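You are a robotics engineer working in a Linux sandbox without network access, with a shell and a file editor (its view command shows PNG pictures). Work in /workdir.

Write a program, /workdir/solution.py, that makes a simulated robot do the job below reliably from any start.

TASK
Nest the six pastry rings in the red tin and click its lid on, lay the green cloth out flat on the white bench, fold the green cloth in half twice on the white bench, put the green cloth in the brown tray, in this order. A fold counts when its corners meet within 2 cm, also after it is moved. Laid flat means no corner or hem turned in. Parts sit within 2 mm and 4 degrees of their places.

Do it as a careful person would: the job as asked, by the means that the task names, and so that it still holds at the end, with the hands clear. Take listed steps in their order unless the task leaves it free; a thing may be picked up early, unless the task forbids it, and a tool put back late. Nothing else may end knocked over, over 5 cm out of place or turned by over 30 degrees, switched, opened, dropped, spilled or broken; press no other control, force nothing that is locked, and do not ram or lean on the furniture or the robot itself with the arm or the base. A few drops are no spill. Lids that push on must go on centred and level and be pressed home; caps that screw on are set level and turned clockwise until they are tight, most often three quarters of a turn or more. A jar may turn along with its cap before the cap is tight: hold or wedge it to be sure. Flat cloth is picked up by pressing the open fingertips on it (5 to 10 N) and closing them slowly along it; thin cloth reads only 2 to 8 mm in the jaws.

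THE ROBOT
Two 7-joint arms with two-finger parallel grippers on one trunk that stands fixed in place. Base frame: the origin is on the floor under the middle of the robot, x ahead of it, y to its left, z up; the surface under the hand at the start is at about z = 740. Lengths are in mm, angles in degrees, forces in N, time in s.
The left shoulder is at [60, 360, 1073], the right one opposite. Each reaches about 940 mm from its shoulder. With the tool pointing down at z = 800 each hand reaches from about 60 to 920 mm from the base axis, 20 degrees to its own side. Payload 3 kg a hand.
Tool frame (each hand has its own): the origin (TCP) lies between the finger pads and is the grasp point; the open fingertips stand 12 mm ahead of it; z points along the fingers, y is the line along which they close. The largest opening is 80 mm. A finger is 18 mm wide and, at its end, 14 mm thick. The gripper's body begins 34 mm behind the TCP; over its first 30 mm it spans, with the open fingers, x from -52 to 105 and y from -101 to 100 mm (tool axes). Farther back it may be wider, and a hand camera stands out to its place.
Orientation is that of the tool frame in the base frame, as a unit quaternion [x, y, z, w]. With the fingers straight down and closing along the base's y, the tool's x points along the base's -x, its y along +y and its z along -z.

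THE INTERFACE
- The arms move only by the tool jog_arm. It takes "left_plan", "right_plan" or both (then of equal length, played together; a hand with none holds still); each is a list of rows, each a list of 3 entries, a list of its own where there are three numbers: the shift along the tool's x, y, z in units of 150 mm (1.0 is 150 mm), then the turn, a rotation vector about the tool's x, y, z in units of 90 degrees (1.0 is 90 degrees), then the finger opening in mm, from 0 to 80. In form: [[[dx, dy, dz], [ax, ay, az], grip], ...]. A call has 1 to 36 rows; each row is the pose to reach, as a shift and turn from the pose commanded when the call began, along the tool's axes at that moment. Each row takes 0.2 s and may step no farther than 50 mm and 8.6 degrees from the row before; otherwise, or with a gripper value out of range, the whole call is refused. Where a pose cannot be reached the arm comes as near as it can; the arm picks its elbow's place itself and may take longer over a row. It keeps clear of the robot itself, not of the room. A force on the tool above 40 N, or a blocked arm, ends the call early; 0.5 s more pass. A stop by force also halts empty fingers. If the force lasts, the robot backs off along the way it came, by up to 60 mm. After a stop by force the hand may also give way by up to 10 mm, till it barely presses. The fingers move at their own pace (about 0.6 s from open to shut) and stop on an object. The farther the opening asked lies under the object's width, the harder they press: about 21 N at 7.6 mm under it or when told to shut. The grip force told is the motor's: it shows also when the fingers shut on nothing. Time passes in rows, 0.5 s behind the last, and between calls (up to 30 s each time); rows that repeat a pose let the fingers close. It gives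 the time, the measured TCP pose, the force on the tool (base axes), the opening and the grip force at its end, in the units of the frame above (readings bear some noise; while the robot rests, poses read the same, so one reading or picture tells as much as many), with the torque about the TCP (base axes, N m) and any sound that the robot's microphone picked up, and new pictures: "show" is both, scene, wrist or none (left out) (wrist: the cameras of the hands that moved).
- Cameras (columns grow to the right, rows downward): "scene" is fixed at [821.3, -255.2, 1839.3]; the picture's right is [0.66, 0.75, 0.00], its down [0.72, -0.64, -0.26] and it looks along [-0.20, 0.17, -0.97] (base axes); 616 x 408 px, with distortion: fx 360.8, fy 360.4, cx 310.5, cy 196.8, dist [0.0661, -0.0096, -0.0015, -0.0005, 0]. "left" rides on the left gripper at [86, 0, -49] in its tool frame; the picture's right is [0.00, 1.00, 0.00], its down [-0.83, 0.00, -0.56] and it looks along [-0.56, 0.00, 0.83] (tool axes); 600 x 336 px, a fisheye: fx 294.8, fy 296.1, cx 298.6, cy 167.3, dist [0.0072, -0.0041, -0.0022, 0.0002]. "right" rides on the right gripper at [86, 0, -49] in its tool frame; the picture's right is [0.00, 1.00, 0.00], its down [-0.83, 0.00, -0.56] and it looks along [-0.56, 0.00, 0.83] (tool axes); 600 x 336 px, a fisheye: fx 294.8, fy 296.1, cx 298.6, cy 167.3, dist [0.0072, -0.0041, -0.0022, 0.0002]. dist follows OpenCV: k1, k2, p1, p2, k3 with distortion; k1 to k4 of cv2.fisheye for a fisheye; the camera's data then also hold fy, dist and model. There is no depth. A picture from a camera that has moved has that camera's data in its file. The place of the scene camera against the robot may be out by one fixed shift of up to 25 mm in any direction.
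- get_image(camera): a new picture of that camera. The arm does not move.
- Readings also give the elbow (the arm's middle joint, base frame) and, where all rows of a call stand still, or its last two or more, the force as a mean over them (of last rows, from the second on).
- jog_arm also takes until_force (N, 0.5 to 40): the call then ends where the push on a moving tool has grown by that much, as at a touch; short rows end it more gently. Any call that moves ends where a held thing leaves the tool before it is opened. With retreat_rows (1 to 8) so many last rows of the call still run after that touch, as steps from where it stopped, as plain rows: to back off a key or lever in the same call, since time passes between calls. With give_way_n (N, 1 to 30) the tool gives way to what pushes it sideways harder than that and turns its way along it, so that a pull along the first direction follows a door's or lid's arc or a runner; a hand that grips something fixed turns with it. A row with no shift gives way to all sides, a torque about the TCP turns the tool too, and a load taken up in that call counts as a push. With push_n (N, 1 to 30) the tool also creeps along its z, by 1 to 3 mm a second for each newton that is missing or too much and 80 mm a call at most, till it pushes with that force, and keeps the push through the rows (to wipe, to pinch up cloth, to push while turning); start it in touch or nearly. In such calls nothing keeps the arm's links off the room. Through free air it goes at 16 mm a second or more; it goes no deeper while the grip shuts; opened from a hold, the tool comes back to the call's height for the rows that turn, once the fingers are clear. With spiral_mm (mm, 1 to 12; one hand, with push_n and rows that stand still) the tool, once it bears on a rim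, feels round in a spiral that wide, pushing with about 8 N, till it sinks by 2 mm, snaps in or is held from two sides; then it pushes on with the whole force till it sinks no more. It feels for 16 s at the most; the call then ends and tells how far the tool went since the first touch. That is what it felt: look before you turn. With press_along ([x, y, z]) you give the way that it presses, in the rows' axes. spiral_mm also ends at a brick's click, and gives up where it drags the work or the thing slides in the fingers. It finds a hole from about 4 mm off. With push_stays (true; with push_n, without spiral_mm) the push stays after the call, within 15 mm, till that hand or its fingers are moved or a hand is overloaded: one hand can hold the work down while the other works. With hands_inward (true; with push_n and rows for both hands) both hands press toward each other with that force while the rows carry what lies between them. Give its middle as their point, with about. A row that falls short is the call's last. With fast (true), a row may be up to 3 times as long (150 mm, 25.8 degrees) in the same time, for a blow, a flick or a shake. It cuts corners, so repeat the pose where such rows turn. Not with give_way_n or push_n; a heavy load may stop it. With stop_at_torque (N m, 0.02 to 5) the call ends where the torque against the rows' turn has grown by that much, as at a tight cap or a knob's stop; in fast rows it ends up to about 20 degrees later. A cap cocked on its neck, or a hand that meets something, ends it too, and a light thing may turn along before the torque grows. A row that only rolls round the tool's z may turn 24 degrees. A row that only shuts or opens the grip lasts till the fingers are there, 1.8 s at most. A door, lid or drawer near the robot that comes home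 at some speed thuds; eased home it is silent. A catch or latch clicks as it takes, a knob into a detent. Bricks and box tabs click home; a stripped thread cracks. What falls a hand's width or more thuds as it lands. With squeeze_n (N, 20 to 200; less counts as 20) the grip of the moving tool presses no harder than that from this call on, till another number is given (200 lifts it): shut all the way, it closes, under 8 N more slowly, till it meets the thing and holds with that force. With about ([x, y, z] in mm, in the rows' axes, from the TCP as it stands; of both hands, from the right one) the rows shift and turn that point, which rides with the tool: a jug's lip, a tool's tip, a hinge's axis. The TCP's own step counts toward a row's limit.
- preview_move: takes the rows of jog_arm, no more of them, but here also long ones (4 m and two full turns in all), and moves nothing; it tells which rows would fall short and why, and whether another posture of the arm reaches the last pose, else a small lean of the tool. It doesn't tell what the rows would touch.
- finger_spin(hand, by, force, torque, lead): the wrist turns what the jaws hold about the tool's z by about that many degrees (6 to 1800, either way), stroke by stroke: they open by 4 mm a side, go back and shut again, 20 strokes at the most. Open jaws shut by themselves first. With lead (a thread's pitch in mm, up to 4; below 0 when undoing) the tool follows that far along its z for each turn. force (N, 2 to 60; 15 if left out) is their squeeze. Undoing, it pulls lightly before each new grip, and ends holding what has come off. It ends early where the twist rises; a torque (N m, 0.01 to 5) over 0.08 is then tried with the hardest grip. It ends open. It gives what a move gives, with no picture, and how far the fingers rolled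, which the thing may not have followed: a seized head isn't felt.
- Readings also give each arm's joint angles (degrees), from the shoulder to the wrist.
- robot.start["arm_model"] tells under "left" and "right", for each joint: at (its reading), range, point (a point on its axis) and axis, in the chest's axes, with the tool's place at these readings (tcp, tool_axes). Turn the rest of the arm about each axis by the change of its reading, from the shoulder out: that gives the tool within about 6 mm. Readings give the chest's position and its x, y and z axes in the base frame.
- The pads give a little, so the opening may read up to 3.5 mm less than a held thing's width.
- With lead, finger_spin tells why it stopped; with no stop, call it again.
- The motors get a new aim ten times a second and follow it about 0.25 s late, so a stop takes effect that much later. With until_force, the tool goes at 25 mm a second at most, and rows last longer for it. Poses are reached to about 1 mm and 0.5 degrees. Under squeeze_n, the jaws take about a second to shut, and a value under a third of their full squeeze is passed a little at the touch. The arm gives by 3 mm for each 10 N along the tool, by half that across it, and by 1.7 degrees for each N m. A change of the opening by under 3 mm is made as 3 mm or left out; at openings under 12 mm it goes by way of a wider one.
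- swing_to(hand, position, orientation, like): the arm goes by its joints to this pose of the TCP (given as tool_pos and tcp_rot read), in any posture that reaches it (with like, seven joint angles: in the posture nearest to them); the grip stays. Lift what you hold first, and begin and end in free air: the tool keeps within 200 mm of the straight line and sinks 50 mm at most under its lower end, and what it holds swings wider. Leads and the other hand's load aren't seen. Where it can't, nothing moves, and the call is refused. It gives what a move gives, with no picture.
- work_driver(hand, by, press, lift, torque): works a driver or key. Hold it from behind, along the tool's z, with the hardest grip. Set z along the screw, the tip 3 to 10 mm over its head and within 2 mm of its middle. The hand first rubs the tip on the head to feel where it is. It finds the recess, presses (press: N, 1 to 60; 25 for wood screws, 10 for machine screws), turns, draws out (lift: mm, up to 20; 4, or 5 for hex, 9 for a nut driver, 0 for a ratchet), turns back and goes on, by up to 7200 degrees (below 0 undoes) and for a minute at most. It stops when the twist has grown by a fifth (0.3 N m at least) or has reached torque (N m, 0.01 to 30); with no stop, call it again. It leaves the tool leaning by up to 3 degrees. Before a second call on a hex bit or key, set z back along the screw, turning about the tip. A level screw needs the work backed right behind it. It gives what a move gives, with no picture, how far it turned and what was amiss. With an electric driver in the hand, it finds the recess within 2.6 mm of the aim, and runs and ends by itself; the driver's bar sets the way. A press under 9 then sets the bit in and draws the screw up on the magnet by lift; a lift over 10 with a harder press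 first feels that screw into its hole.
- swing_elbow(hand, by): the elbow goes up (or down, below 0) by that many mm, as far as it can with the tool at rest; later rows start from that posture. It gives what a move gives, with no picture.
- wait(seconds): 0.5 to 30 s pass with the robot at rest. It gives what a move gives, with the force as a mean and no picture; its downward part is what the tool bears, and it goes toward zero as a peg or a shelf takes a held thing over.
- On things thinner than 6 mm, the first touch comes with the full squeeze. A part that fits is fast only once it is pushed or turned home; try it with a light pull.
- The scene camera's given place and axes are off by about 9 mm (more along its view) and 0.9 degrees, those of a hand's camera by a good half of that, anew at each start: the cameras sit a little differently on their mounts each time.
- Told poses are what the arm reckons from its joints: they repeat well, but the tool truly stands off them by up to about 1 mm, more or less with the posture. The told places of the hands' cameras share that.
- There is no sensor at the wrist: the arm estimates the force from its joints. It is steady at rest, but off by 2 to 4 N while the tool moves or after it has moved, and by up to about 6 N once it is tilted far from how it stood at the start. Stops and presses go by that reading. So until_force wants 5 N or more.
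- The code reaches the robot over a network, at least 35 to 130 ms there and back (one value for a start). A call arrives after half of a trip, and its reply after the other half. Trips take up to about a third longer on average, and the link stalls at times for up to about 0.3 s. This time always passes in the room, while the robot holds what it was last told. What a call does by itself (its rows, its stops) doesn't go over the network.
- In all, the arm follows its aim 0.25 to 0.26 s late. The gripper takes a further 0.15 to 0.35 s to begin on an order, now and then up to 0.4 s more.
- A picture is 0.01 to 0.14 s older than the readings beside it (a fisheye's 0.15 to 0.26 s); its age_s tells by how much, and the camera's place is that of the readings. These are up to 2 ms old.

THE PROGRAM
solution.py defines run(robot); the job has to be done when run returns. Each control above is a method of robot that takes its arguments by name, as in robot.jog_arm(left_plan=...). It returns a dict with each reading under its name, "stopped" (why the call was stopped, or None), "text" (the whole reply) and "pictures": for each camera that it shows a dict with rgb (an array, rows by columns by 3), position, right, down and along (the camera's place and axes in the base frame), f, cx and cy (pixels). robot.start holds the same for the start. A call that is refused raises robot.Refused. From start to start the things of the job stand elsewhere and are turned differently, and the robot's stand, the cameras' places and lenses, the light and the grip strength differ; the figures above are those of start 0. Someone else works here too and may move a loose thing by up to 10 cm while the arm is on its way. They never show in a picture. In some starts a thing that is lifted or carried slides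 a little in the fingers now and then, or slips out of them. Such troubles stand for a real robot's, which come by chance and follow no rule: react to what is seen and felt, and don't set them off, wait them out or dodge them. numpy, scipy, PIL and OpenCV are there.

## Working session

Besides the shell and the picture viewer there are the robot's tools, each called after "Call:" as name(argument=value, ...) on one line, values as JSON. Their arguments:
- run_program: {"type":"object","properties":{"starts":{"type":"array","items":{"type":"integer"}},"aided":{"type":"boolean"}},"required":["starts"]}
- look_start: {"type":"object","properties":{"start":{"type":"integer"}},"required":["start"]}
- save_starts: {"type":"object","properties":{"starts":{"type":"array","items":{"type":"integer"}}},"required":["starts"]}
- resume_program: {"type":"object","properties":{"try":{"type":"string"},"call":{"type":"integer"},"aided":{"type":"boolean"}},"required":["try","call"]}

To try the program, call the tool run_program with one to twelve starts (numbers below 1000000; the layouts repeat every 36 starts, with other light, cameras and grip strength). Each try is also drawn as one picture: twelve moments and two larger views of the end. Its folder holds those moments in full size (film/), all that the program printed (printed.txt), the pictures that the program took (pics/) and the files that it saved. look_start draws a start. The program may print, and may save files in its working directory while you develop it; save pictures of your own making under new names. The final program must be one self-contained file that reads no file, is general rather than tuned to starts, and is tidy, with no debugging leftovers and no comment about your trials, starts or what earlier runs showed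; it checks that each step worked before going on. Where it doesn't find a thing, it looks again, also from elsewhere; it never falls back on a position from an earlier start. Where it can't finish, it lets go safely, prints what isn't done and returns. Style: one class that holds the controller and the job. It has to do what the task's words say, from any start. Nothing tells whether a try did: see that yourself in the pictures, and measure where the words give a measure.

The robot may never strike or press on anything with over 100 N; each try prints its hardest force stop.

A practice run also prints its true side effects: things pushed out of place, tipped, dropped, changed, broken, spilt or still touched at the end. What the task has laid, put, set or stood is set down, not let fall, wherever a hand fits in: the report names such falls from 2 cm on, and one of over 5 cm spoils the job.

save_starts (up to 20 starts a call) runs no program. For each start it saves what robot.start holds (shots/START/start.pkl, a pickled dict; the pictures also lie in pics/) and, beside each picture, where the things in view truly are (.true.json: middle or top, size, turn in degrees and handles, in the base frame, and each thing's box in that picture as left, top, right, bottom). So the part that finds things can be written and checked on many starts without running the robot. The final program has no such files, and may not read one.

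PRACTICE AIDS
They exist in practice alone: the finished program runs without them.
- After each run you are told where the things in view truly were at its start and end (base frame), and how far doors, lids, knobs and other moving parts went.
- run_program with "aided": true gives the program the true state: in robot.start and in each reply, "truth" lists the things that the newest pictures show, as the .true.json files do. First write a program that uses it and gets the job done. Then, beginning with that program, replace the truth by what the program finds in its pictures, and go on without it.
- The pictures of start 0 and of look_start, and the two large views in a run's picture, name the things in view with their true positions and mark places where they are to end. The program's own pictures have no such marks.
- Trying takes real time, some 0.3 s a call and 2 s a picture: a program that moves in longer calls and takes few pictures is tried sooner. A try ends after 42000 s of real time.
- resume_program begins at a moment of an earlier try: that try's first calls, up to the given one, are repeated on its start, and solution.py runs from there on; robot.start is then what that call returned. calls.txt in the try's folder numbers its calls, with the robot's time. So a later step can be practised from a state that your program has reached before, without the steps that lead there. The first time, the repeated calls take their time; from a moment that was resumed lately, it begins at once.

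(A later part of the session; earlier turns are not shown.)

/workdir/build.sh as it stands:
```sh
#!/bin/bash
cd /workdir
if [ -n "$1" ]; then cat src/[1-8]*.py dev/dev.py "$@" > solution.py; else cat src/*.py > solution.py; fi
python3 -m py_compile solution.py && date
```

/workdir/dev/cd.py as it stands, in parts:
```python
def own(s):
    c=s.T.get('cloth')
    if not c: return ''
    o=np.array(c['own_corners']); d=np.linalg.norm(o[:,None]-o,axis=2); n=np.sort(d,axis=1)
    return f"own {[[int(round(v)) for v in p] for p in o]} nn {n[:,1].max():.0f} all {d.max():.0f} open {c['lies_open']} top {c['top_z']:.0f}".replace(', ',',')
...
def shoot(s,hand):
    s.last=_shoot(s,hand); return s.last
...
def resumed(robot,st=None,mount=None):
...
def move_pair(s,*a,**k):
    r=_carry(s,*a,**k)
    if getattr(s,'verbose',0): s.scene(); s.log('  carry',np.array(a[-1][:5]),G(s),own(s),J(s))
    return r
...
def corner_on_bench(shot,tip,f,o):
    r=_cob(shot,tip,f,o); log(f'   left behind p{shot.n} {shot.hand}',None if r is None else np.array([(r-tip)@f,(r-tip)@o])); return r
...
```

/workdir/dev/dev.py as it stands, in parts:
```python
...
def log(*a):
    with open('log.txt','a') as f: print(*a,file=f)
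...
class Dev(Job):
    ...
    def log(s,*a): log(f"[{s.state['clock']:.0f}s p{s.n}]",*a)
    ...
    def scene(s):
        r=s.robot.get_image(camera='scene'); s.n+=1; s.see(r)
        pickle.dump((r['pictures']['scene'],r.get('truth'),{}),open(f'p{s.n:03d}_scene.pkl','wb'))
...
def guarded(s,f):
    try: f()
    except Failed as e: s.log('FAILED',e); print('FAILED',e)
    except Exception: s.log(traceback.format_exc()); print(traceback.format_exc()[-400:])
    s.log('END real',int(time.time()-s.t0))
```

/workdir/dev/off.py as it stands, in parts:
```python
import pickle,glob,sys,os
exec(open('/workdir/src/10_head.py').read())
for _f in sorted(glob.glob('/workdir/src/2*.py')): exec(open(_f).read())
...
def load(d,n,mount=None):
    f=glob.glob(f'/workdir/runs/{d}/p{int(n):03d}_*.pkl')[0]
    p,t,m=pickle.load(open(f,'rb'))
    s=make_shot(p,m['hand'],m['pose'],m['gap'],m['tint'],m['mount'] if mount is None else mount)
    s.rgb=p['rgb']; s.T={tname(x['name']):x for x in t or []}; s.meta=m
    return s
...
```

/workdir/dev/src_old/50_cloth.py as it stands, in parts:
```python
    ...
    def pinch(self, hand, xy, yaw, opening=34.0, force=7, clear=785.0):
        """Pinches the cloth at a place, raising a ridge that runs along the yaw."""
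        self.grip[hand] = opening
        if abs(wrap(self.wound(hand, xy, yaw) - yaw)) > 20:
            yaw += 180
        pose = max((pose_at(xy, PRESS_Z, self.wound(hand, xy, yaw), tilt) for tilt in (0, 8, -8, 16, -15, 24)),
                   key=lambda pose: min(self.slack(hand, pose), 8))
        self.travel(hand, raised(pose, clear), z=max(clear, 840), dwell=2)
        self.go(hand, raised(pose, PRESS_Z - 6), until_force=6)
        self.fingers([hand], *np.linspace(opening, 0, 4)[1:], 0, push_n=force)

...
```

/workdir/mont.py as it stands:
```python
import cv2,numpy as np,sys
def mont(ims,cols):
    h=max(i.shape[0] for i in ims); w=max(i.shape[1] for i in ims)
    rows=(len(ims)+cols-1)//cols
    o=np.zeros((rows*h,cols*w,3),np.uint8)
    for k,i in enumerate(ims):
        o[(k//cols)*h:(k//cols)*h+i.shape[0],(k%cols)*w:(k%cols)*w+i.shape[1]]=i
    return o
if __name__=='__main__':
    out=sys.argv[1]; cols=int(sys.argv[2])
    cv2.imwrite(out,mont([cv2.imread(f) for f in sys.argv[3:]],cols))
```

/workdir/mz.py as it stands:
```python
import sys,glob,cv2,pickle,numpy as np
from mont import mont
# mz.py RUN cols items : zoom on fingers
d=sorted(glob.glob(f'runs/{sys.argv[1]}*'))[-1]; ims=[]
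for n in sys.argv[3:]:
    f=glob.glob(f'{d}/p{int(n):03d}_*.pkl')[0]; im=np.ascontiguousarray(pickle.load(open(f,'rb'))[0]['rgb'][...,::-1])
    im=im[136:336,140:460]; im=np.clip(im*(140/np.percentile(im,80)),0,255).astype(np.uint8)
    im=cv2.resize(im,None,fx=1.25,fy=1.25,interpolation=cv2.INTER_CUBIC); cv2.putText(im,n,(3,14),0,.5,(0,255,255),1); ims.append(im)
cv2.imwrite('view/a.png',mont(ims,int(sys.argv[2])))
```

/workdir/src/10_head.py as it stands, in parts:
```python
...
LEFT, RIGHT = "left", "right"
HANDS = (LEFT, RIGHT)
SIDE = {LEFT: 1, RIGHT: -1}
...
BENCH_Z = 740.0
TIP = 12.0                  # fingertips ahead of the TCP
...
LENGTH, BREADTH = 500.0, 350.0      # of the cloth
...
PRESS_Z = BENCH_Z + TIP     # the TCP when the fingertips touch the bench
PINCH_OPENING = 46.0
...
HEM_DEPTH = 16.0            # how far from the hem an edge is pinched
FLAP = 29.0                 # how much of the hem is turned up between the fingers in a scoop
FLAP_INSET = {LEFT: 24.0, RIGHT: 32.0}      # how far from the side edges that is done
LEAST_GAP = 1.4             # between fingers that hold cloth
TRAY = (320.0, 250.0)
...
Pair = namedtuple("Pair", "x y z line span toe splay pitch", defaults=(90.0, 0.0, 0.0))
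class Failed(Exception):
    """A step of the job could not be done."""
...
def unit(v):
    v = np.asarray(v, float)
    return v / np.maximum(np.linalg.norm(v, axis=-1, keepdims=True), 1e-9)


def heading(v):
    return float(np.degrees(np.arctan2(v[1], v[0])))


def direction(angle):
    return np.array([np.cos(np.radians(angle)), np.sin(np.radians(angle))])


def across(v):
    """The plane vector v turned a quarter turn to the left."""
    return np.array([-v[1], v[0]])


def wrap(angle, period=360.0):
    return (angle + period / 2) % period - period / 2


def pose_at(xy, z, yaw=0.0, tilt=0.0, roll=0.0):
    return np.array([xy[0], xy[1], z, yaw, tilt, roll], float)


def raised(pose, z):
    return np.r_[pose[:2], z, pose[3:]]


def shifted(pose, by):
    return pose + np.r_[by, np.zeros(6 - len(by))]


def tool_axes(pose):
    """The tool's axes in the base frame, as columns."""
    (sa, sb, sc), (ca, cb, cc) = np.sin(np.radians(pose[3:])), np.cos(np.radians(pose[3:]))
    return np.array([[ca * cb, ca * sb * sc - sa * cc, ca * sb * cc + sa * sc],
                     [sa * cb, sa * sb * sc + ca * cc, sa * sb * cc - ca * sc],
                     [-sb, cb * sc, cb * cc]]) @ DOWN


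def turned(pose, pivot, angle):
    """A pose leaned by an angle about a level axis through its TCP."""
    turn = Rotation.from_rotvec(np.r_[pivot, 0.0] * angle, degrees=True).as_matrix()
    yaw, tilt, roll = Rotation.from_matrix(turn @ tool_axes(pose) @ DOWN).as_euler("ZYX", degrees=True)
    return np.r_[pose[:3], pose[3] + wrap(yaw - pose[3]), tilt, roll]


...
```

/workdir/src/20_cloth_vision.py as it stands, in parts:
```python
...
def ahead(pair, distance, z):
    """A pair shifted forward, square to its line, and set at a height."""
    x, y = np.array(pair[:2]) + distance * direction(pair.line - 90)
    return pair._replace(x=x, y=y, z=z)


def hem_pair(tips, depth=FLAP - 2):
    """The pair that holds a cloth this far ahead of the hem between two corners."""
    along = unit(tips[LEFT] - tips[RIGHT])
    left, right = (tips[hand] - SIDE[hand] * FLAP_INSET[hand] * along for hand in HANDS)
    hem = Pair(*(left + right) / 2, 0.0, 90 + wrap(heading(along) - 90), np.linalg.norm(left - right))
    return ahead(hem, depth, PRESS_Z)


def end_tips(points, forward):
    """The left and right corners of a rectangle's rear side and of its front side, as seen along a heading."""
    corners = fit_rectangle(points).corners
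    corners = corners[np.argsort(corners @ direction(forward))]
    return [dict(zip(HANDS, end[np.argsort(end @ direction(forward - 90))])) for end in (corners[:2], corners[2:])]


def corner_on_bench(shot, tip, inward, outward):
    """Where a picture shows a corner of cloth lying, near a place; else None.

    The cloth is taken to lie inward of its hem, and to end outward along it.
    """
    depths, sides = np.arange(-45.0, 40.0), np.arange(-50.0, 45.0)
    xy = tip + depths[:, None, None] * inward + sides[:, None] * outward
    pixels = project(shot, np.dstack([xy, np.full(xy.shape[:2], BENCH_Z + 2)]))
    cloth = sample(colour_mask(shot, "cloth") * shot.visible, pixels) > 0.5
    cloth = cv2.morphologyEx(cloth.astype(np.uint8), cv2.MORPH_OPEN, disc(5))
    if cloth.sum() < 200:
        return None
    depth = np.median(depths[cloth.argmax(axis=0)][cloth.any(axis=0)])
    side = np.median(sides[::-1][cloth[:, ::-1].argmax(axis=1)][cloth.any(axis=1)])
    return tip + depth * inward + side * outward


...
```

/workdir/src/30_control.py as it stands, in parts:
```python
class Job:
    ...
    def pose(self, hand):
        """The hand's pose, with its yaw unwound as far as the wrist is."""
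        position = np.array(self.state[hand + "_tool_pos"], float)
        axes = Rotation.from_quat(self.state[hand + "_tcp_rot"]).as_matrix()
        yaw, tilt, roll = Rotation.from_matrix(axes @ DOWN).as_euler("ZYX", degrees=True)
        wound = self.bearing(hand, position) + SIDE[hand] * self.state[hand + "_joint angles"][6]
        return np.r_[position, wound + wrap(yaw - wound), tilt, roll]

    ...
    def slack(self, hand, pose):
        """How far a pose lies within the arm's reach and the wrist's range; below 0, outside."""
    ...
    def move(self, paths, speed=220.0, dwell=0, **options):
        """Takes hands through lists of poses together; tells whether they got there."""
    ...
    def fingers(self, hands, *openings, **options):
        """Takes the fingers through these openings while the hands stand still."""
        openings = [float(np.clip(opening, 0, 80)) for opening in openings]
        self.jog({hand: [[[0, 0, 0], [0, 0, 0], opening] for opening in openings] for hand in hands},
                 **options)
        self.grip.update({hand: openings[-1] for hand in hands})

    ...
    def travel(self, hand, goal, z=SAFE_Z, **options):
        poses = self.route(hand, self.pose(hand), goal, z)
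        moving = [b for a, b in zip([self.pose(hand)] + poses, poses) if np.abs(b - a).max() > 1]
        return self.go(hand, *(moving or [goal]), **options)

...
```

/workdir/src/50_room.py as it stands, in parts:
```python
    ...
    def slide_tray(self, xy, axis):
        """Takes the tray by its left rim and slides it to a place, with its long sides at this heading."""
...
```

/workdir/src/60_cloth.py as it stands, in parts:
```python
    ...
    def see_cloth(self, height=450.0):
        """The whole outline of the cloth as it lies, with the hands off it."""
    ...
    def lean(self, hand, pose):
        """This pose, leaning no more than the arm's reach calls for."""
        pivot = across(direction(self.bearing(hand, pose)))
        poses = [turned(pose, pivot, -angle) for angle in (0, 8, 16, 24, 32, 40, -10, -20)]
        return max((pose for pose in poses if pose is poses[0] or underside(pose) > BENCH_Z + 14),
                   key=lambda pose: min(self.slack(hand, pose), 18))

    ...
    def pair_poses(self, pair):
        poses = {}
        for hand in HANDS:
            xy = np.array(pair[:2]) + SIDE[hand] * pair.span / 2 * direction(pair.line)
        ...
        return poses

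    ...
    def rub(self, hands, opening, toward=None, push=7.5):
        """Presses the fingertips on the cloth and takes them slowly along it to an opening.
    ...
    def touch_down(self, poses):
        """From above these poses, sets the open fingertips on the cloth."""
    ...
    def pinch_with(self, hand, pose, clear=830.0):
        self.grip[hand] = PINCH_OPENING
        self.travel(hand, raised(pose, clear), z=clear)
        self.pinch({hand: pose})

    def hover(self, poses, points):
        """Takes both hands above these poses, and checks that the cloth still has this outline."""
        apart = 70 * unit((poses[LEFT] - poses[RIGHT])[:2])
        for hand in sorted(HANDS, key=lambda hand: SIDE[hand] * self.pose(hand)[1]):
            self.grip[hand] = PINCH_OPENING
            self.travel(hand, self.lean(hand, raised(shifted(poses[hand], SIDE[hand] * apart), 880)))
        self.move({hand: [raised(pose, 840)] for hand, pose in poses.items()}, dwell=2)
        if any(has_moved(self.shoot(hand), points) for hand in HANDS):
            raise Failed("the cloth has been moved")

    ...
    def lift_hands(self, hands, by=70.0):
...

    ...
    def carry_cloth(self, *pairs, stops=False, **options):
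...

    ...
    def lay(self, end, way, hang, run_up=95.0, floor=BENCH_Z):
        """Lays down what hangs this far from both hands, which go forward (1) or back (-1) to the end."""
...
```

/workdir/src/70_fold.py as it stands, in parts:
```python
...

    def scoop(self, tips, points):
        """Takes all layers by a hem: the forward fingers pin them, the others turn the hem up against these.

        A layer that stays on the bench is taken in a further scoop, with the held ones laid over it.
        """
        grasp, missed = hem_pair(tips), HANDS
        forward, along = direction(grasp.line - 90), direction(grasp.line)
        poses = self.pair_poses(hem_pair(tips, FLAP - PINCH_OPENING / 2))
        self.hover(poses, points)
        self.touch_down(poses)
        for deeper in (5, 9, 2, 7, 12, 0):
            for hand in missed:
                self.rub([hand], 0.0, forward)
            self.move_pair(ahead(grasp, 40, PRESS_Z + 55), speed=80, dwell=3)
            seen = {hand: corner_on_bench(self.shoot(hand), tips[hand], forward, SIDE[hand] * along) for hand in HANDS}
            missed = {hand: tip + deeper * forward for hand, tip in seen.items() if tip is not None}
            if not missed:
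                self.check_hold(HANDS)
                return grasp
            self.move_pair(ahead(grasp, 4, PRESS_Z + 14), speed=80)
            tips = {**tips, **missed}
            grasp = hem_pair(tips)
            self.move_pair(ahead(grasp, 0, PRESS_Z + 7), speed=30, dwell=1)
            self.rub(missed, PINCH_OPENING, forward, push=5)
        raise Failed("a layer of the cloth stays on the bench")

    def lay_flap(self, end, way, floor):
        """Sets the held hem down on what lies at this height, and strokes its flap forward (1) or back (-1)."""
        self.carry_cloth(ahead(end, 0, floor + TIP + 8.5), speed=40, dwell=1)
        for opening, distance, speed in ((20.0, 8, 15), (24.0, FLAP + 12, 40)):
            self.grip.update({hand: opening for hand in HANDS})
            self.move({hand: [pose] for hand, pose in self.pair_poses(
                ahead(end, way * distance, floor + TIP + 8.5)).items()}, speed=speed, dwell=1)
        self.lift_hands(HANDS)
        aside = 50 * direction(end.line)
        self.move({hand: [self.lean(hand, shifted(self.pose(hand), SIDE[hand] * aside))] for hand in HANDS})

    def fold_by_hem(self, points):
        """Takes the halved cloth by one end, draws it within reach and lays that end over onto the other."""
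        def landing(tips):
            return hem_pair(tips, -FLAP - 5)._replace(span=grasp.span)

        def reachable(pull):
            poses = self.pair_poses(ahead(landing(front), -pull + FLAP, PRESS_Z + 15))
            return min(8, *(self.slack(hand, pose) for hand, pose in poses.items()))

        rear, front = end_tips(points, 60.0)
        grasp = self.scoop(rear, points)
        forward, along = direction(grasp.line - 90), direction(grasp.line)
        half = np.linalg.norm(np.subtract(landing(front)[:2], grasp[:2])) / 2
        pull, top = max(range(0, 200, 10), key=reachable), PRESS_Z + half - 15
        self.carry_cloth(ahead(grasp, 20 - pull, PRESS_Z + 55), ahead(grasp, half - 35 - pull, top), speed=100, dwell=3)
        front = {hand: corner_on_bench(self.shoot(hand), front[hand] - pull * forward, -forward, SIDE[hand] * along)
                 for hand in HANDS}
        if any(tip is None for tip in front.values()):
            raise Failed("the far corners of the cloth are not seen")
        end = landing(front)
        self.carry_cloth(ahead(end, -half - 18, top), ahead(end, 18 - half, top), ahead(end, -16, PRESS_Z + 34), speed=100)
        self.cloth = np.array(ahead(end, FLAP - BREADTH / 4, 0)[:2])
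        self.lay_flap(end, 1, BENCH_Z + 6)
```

View /workdir/view/a.png

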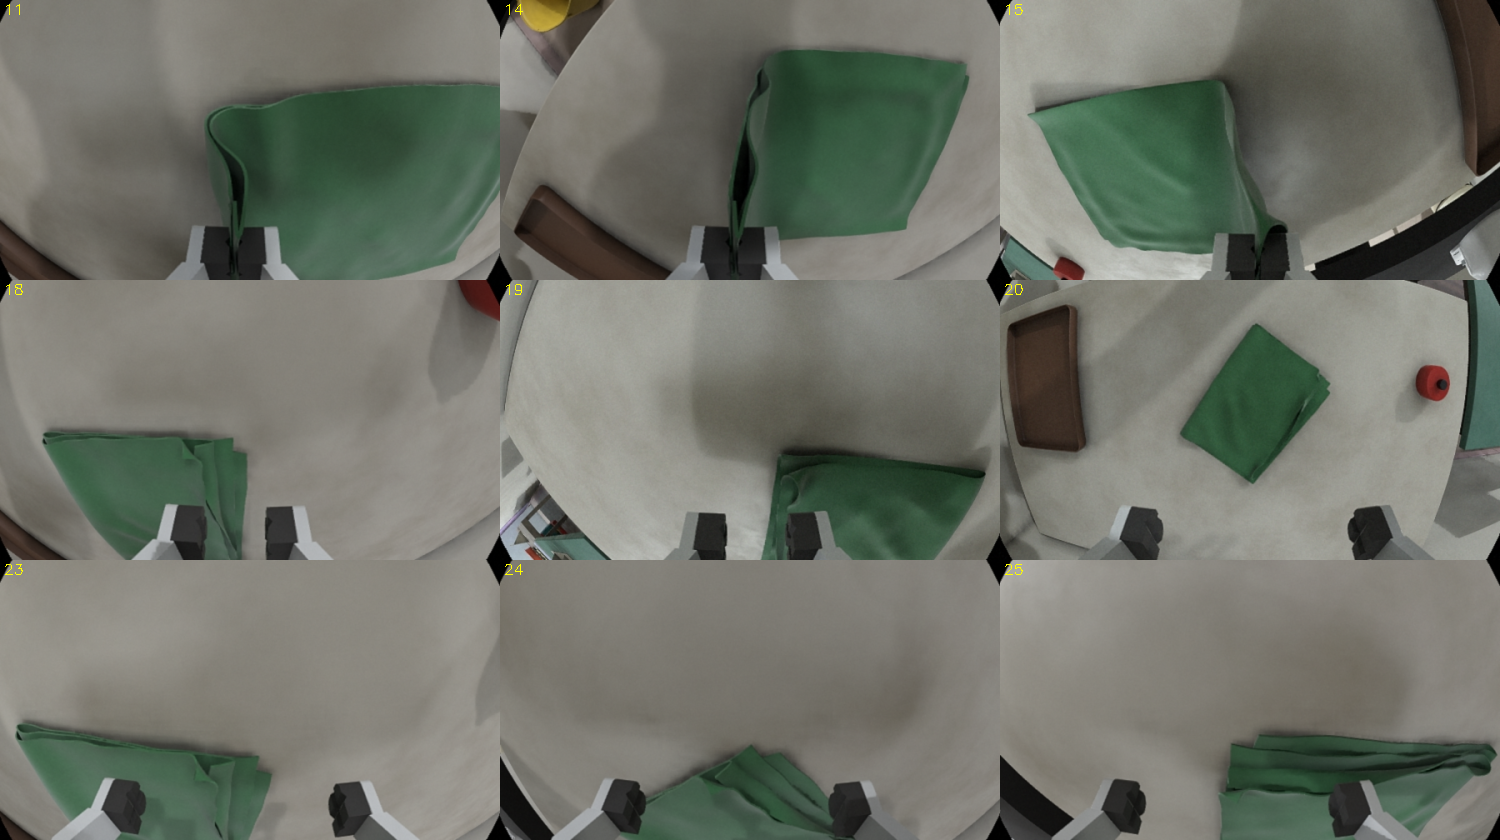

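```bash
cd /workdir
python3 - <<'EOF'
p='src/10_head.py'; s=open(p).read()
s=s.replace("LEAST_GAP = 1.4 ","FLAP_HOLD = {LEFT: 7.0, RIGHT: 22.0}        # how much of it stays in the fingers once the cloth hangs\nLEAST_GAP = 1.3 ")
open(p,'w').write(s)
p='src/20_cloth_vision.py'; s=open(p).read()
s=s.replace("np.arange(-45.0, 40.0), np.arange(-50.0, 45.0)","np.arange(-55.0, 40.0), np.arange(-50.0, 45.0)")
open(p,'w').write(s)
p='src/70_fold.py'; s=open(p).read()
old=s[s.index('    def lay_flap('):]
new='''    def lay_flap(self, end, way, floor):
        """Sets the held hem down on what lies at this height, and strokes its flap forward (1) or back (-1)."""
        self.carry_cloth(ahead(end, 0, floor + TIP + 7.5), speed=40, dwell=1)
        for opening, distance, speed in ((20.0, 8, 15), (24.0, FLAP + 6, 40)):
            self.grip.update({hand: opening for hand in HANDS})
            self.move_pair(ahead(end, way * distance, floor + TIP + 7.5), speed=speed, dwell=1)
        self.lift_hands(HANDS)
        aside = 50 * direction(end.line)
        self.move({hand: [self.lean(hand, shifted(self.pose(hand), SIDE[hand] * aside))] for hand in HANDS})

    def fold_by_hem(self, points):
        """Takes the halved cloth by one end, draws it within reach and lays that end over onto the other."""
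        def over(tips, way, distance, z):
            """The pair whose held corners would come to lie that far ahead of these."""
            holds = {hand: tips[hand] + (way * FLAP_HOLD[hand] + distance) * forward for hand in HANDS}
            return hem_pair(holds, 0.0)._replace(z=z, span=span)

        def reachable(pull):
            poses = self.pair_poses(over(front, -1, FLAP - pull, PRESS_Z + 15))
            return min(0, *(self.slack(hand, pose) for hand, pose in poses.items()))

        def seen(tips):
            tips = {hand: corner_on_bench(self.shoot(hand), tips[hand], -forward, SIDE[hand] * across(forward))
                    for hand in HANDS}
            if any(tip is None for tip in tips.values()):
                raise Failed("the far corners of the cloth are not seen")
            return tips

        rear, front = end_tips(points, 60.0)
        forward = unit(sum(front.values()) - sum(rear.values()))
        span = self.scoop(rear, points).span
        pull, half = max(range(0, 200, 10), key=reachable), BREADTH / 2
        top = PRESS_Z + half - 22
        self.carry_cloth(over(rear, 1, 20 - pull, PRESS_Z + 55), over(rear, 0, half - 30 - pull, top), speed=100, dwell=3)
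        front = seen({hand: tip - pull * forward for hand, tip in front.items()})
        self.carry_cloth(over(front, 0, -half - 10, top), over(front, 0, 10 - half, top),
                         over(front, -1, -50, PRESS_Z + 66), speed=100, dwell=3)
        front = seen(front)
        self.carry_cloth(over(front, -1, -14, PRESS_Z + 30), speed=60)
        self.cloth = np.mean(list(front.values()), axis=0) - forward * half / 2
        self.lay_flap(over(front, -1, -4, 0.0), 1, BENCH_Z + 6)
'''
s=s.replace(old,new); open(p,'w').write(s)
EOF
cat > dev/c4.py <<'EOF'
def exp(s):
    s.verbose=1
    pts=s.see_cloth(); s.fold_by_hem(pts)
    for h in HANDS: s.shoot(h)
    pts=s.see_cloth(); s.log('MARK fold2',own(s)); s.scene()
    rear,front=end_tips(pts,60.); g=s.scoop(rear,pts)
    s.carry_cloth(ahead(g,90,BENCH_Z+215),speed=100,dwell=3)
    for h in HANDS: s.shoot(h)
    s.lay(g,-1,165,run_up=40); s.lay_flap(g,-1,BENCH_Z+4); s.see_cloth()
def run(robot):
    s=resumed(robot,27); guarded(s,lambda:exp(s))
EOF
./build.sh dev/cd.py dev/c4.py
```

```text
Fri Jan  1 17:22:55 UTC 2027
```

Call:
resume_program(try="031_start27", call=367, aided=true)

```text
start 27: the program ran to its end; ended at 763 s after 61 calls; force stops 0; side effects: dough cloth is still touched; picture: runs/052_start27/film.png
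truly, at the start (base frame, mm): red tin middle [520.0, 266.0, 750.0], turned -20.0 degrees; purple pastry ring middle [623.0, 287.0, 755.0], turned 5.0 degrees; green pastry ring middle [376.0, 263.0, 755.0], turned -68.0 degrees; yellow pastry ring middle [446.0, 399.0, 755.0], turned -130.0 degrees; orange pastry ring middle [666.0, 416.0, 755.0], turned 42.0 degrees; pink pastry ring middle [537.0, 479.0, 755.0], turned 57.0 degrees; teal pastry ring middle [602.0, 146.0, 755.0], turned 48.0 degrees; red tin lid middle [747.0, 204.0, 764.0], turned -171.0 degrees; green cloth middle [585.0, -75.0, 760.0], its own corners [[497.0, 20.0, 741.0], [618.0, -23.0, 741.0], [642.0, -65.0, 760.0], [501.0, -171.0, 742.0]], 22% lying open; white bench top [660.0, -10.0, 740.0], turned -90.0 degrees; shift tray top [520.0, -410.0, 744.0], turned -90.0 degrees; brown tray middle [520.0, -410.0, 755.0], turned -90.0 degrees
truly, at the end (base frame, mm): red tin middle [523.0, 465.0, 750.0], turned -26.0 degrees; red tin lid middle [523.0, 465.0, 774.0], turned -176.0 degrees; green cloth middle [474.0, -4.0, 805.0], its own corners [[361.0, 136.0, 742.0], [424.0, -16.0, 911.0], [402.0, -11.0, 938.0], [348.0, 129.0, 741.0]], 25% lying open; white bench top [660.0, -10.0, 740.0], turned -90.0 degrees; shift tray top [520.0, -410.0, 744.0], turned -90.0 degrees; brown tray middle [520.0, -410.0, 755.0], turned -90.0 degrees
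FAILED the far corners of the cloth are not seen
```

```bash
cd /workdir && cut -c1-160 runs/052*/log.txt
```

```text
[666s p2] cloth_outline area 90 (404,10 a91 b2) (619,-121 a86 b3) (805,191 a81 b3) (587,313 a95 b5)
      mid [604.2  98.2] ax 59 L [363.9 353.2] B [249.4 252.1] rough 7 blunt 3
      own [[598,315,742],[414,18,741],[404,10,744],[585,316,743]] nn 13 all 361 open 0.52 top 753
[687s p4] pinch left [439.   19.7 755.7 -31.8  -0.1   0.1] Fz 6 gap 2.2
[692s p4] pinch right [607.3 -81.7 754.7 148.7   0.2  -0.3] Fz 9 gap 2.0
[694s p5]   carry [543.5   3.7 807.  148.5 196.1] gaps 2.2 2.0 own [[598,314,743],[417,13,741],[449,62,805],[582,313,744]] nn 87 all 351 open 0.48 top 805 [4,25
   left behind p6 left [11. -9.]
   left behind p7 right None
[696s p8]   carry [524.7 -27.  766.  148.5 196.1] gaps 2.2 2.0 own [[598,314,743],[417,12,741],[430,31,767],[582,313,744]] nn 35 all 352 open 0.5 top 767 [12,31
[697s p9]   carry [532.2 -26.7 759.  144.7 187.6] gaps 2.2 2.0 own [[598,314,743],[419,17,741],[444,35,760],[582,313,744]] nn 36 all 347 open 0.5 top 760 [12,33
[706s p9] pinch left [455.   26.  755.5 -35.1  -0.1   0.5] Fz 7 gap 11.0
[708s p10]   carry [555.3   6.  807.  144.7 187.6] gaps 10.8 2.0 own [[585,308,742],[443,47,762],[465,70,818],[570,307,744]] nn 64 all 298 open 0.46 top 818 [3,
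   left behind p11 left [11.  -1.5]
   left behind p12 right None
[710s p13]   carry [534.5 -23.4 766.  144.7 187.6] gaps 10.8 2.0 own [[585,308,742],[446,9,750],[445,39,782],[570,307,744]] nn 44 all 330 open 0.48 top 782 [11,
[712s p14]   carry [540.  -19.6 759.  140.  188.3] gaps 10.8 2.0 own [[585,308,742],[450,12,748],[457,47,775],[570,307,744]] nn 45 all 325 open 0.48 top 775 [10
[725s p14] pinch left [469.7  42.4 756.2 -39.8  -0.2   0.2] Fz 8 gap 9.2
[727s p15]   carry [565.8  11.  807.  140.  188.3] gaps 8.6 2.0 own [[565,300,741],[485,56,786],[486,83,822],[552,299,745]] nn 45 all 261 open 0.42 top 822 [2,2
   left behind p16 left [27.  0.]
   left behind p17 right None
[729s p18]   carry [542.6 -16.6 766.  140.  188.3] gaps 8.6 2.0 own [[565,300,741],[462,27,752],[462,55,784],[552,299,744]] nn 43 all 292 open 0.46 top 784 [9,3
[731s p19]   carry [550.2  -9.1 759.  133.4 194.2] gaps 8.6 2.0 own [[565,300,741],[473,45,746],[478,72,778],[552,299,745]] nn 42 all 271 open 0.44 top 778 [6,3
[740s p19] pinch left [484.7  61.4 756.6 -46.7  -0.1  -0.2] Fz 8 gap 3.7
[742s p20]   carry [579.3  18.4 807.  133.4 194.2] gaps 3.7 2.0 own [[563,299,742],[513,88,793],[492,95,832],[550,298,743]] nn 45 all 234 open 0.39 top 832 [0,2
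   left behind p21 left [33. -7.]
   left behind p22 right None
[744s p23]   carry [553.1  -6.3 766.  133.4 194.2] gaps 3.7 2.0 own [[563,299,742],[487,62,755],[466,69,794],[550,298,743]] nn 45 all 255 open 0.43 top 794 [5,3
[746s p24]   carry [566.8   3.2 759.  124.4 201. ] gaps 3.7 2.0 own [[563,299,742],[511,84,748],[492,93,787],[550,298,742]] nn 44 all 222 open 0.41 top 787 [2,3
[754s p24] pinch left [510.6  85.4 756.2 -55.3   0.    0. ] Fz 11 gap 6.6
[756s p25]   carry [599.8  25.8 807.  124.4 201. ] gaps 6.6 2.0 own [[563,299,742],[543,99,811],[525,112,837],[548,294,741]] nn 34 all 213 open 0.34 top 837 [-4
   left behind p26 left None
   left behind p27 right None
[756s p27] scoop 
[763s p28]   carry [505.9 -57.7 905.  148.5 201. ] gaps 6.4 2.0 own [[361,136,742],[424,-15,911],[402,-11,938],[348,129,741]] nn 35 all 248 open 0.25 top 938 [1
   left behind p29 left None
   left behind p30 right None
[763s p30] fold_by_hem FAILED the far corners of the cloth are not seen
[763s p30] FAILED the far corners of the cloth are not seen
[763s p30] END real 559
```

```bash
cd /workdir && python3 mz.py 052 4 6 11 16 21 26 29
```

```text
(no output)
```

View /workdir/view/a.png

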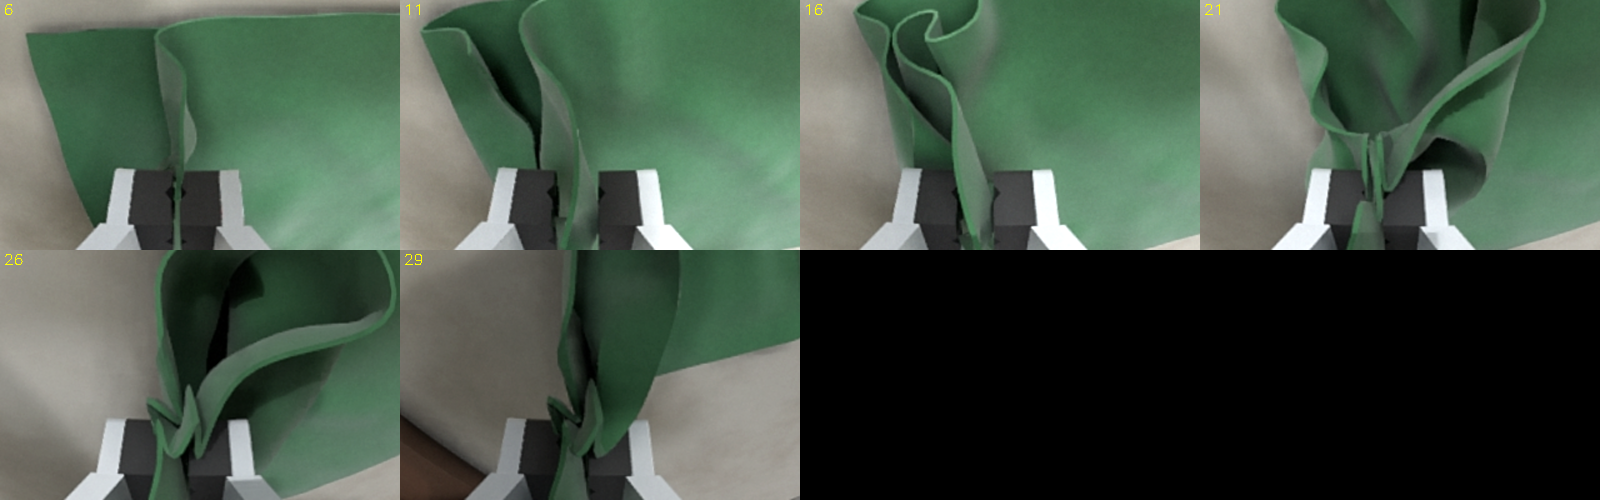

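```bash
cd /workdir
python3 - <<'EOF'
import glob,pickle,cv2,numpy as np
from mont import mont
ims=[]
for r,n in [('050',9),('050',11),('050',13),('050',15),('051',11),('047',11),('052',6),('050',25)]:
    f=glob.glob(f'runs/{r}*/p{n:03d}_*.pkl')[0]; im=np.ascontiguousarray(pickle.load(open(f,'rb'))[0]['rgb'][...,::-1])
    im=im[226:336,245:355].astype(float); im=np.clip(255*(im/np.percentile(im,97))**0.8,0,255).astype(np.uint8)
    im=cv2.resize(im,None,fx=3.5,fy=3.5,interpolation=cv2.INTER_CUBIC); cv2.putText(im,f'{r}:{n}',(3,14),0,.5,(0,255,255),1); ims.append(im)
cv2.imwrite('view/a.png',mont(ims,4))
EOF
```

```text
(no output)
```

View /workdir/view/a.png

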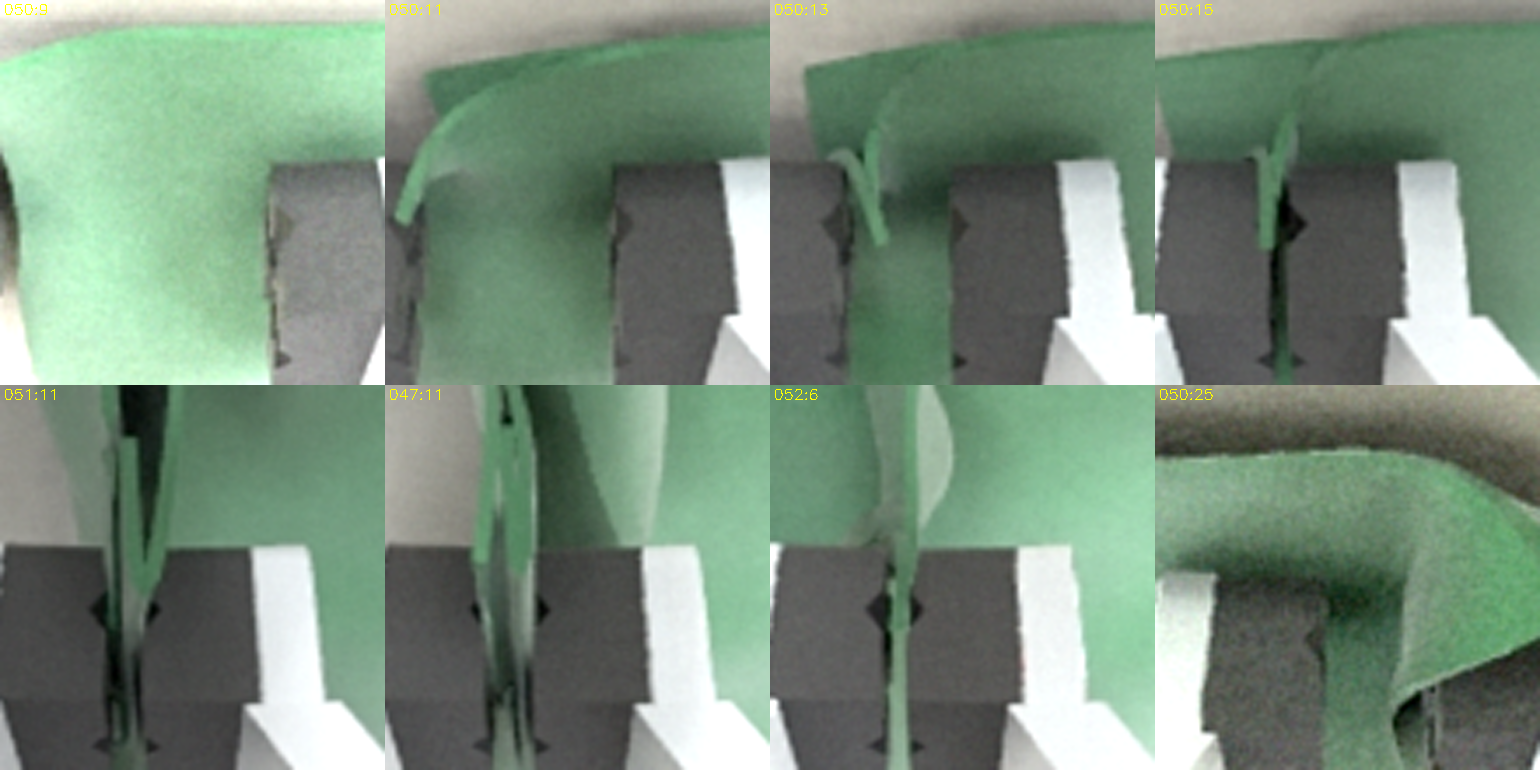

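```bash
cd /workdir
python3 - <<'EOF'
p='src/10_head.py'; s=open(p).read()
a=s.index('FLAP = 29.0'); b=s.index('LEAST_GAP')
s=s[:a]+'''SCOOP_INSET = {LEFT: 24.0, RIGHT: 28.0}     # how far from the side edges a hem is scooped
'''+s[b:]
open(p,'w').write(s)
p='src/20_cloth_vision.py'; s=open(p).read()
s=s.replace('def hem_pair(tips, depth=FLAP - 2):','def hem_pair(tips, depth, z=PRESS_Z):').replace('FLAP_INSET','SCOOP_INSET').replace('return ahead(hem, depth, PRESS_Z)','return ahead(hem, depth, z)')
open(p,'w').write(s)
p='src/70_fold.py'; s=open(p).read()
old=s[s.index('    def scoop('):]
new='''    def scoop(self, tips, points, depth, pitch):
        """Takes all layers by an edge: the forward fingers pin them, the others push the edge up against these."""
        opening = depth + 12
        grasp = hem_pair(tips, depth - opening / 2)._replace(pitch=pitch)
        poses, forward = self.pair_poses(grasp), direction(grasp.line - 90)
        self.hover(poses, points, opening)
        self.touch_down(poses)
        for hand in HANDS:
            self.rub([hand], 0.0, forward)
        return hem_pair(tips, depth - 2)

    def let_go(self, end):
        """Sets down the edge that both hands hold, and takes them away."""
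        self.carry_cloth(end, speed=40, dwell=1)
        self.fingers(HANDS, 12, 20, 20)
        self.lift_hands(HANDS)
        aside = 50 * direction(end.line)
        self.move({hand: [self.lean(hand, shifted(self.pose(hand), SIDE[hand] * aside))] for hand in HANDS})

    def fold_by_hem(self, points, depth=42.0):
        """Takes the halved cloth by one end, draws it within reach and lays that end over onto the other."""
        def over(tips, distance, z):
            return hem_pair(tips, distance, z)._replace(span=grasp.span)

        def reachable(pull):
            poses = self.pair_poses(over(front, -pull, PRESS_Z + 15))
            return min(0, *(self.slack(hand, pose) for hand, pose in poses.items()))

        def seen(tips, way):
            return {hand: corner_on_bench(self.shoot(hand), tips[hand], way * forward, SIDE[hand] * across(forward))
                    for hand in HANDS}

        def found(tips):
            tips = seen(tips, -1)
            if any(tip is None for tip in tips.values()):
                raise Failed("the far corners of the cloth are not seen")
            return tips

        rear, front = end_tips(points, 60.0)
        forward = unit(sum(front.values()) - sum(rear.values()))
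        grasp = self.scoop(rear, points, depth, 2.5)
        self.carry_cloth(ahead(grasp, 50, PRESS_Z + 70), speed=80, dwell=3)
        if any(tip is not None for tip in seen(rear, 1).values()):
            raise Failed("a layer of the cloth stays on the bench")
        pull, half = max(range(0, 200, 10), key=reachable), (BREADTH - depth) / 2
        top = PRESS_Z + half - 8
        self.carry_cloth(ahead(grasp, 20 - pull, PRESS_Z + 55), ahead(grasp, half - 20 - pull, top), speed=100, dwell=3)
        front = found({hand: tip - pull * forward for hand, tip in front.items()})
        self.carry_cloth(over(front, -half - 8, top), over(front, 8 - half, top), over(front, -50, PRESS_Z + 62),
                         speed=100, dwell=3)
        front = found(front)
        self.carry_cloth(over(front, -14, PRESS_Z + 28), speed=60)
        self.cloth = np.mean(list(front.values()), axis=0) - forward * half / 2
        self.let_go(over(front, -4, PRESS_Z + 13))

    def stow(self, points):
        """Sets the tray behind the folded cloth, and draws that over the rim into it by its last crease."""
        rear, front = end_tips(points, 60.0)
        back = unit(sum(rear.values()) - sum(front.values()))
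        self.slide_tray(np.mean(list(rear.values()), axis=0) + (TRAY[1] / 2 + 45) * back, wrap(heading(back) + 90, 180))
        points = self.see_cloth()
        rear, front = end_tips(points, 60.0)
        grasp = self.scoop(rear, points, 34.0, 2.5)
        rim = ahead(Pair(*self.tray.middle, 0.0, self.tray.axis + 180, grasp.span), TRAY[1] / 2, 0.0)
        self.carry_cloth(ahead(grasp, 4, PRESS_Z + 25), ahead(rim, 45, PRESS_Z + 56), ahead(rim, -45, PRESS_Z + 56),
                         speed=80, dwell=1)
        self.carry_cloth(ahead(rim, -120, PRESS_Z + 35), speed=80, dwell=1)
        self.carry_cloth(ahead(rim, -180, PRESS_Z + 26), speed=60, dwell=1)
        self.cloth = self.tray.middle
        self.let_go(ahead(rim, -190, PRESS_Z + 16))
'''
s=s.replace(old,new); open(p,'w').write(s)
p='src/60_cloth.py'; s=open(p).read()
s=s.replace('def hover(self, poses, points):','def hover(self, poses, points, opening=PINCH_OPENING):').replace('''            self.grip[hand] = PINCH_OPENING
            self.travel(hand, self.lean(hand, raised(shifted(poses''','''            self.grip[hand] = opening
            self.travel(hand, self.lean(hand, raised(shifted(poses''')
open(p,'w').write(s)
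EOF
python3 - <<'EOF'
exec(open('/workdir/src/10_head.py').read())
p=turned(pose_at([0,0],0,-90),direction(90),20); print('tool z for pitch +20 (forward=+x):',tool_axes(p)[:,2])
EOF
```

```text
tool z for pitch +20 (forward=+x): [-3.42020143e-01 -2.09426937e-17 -9.39692621e-01]
```

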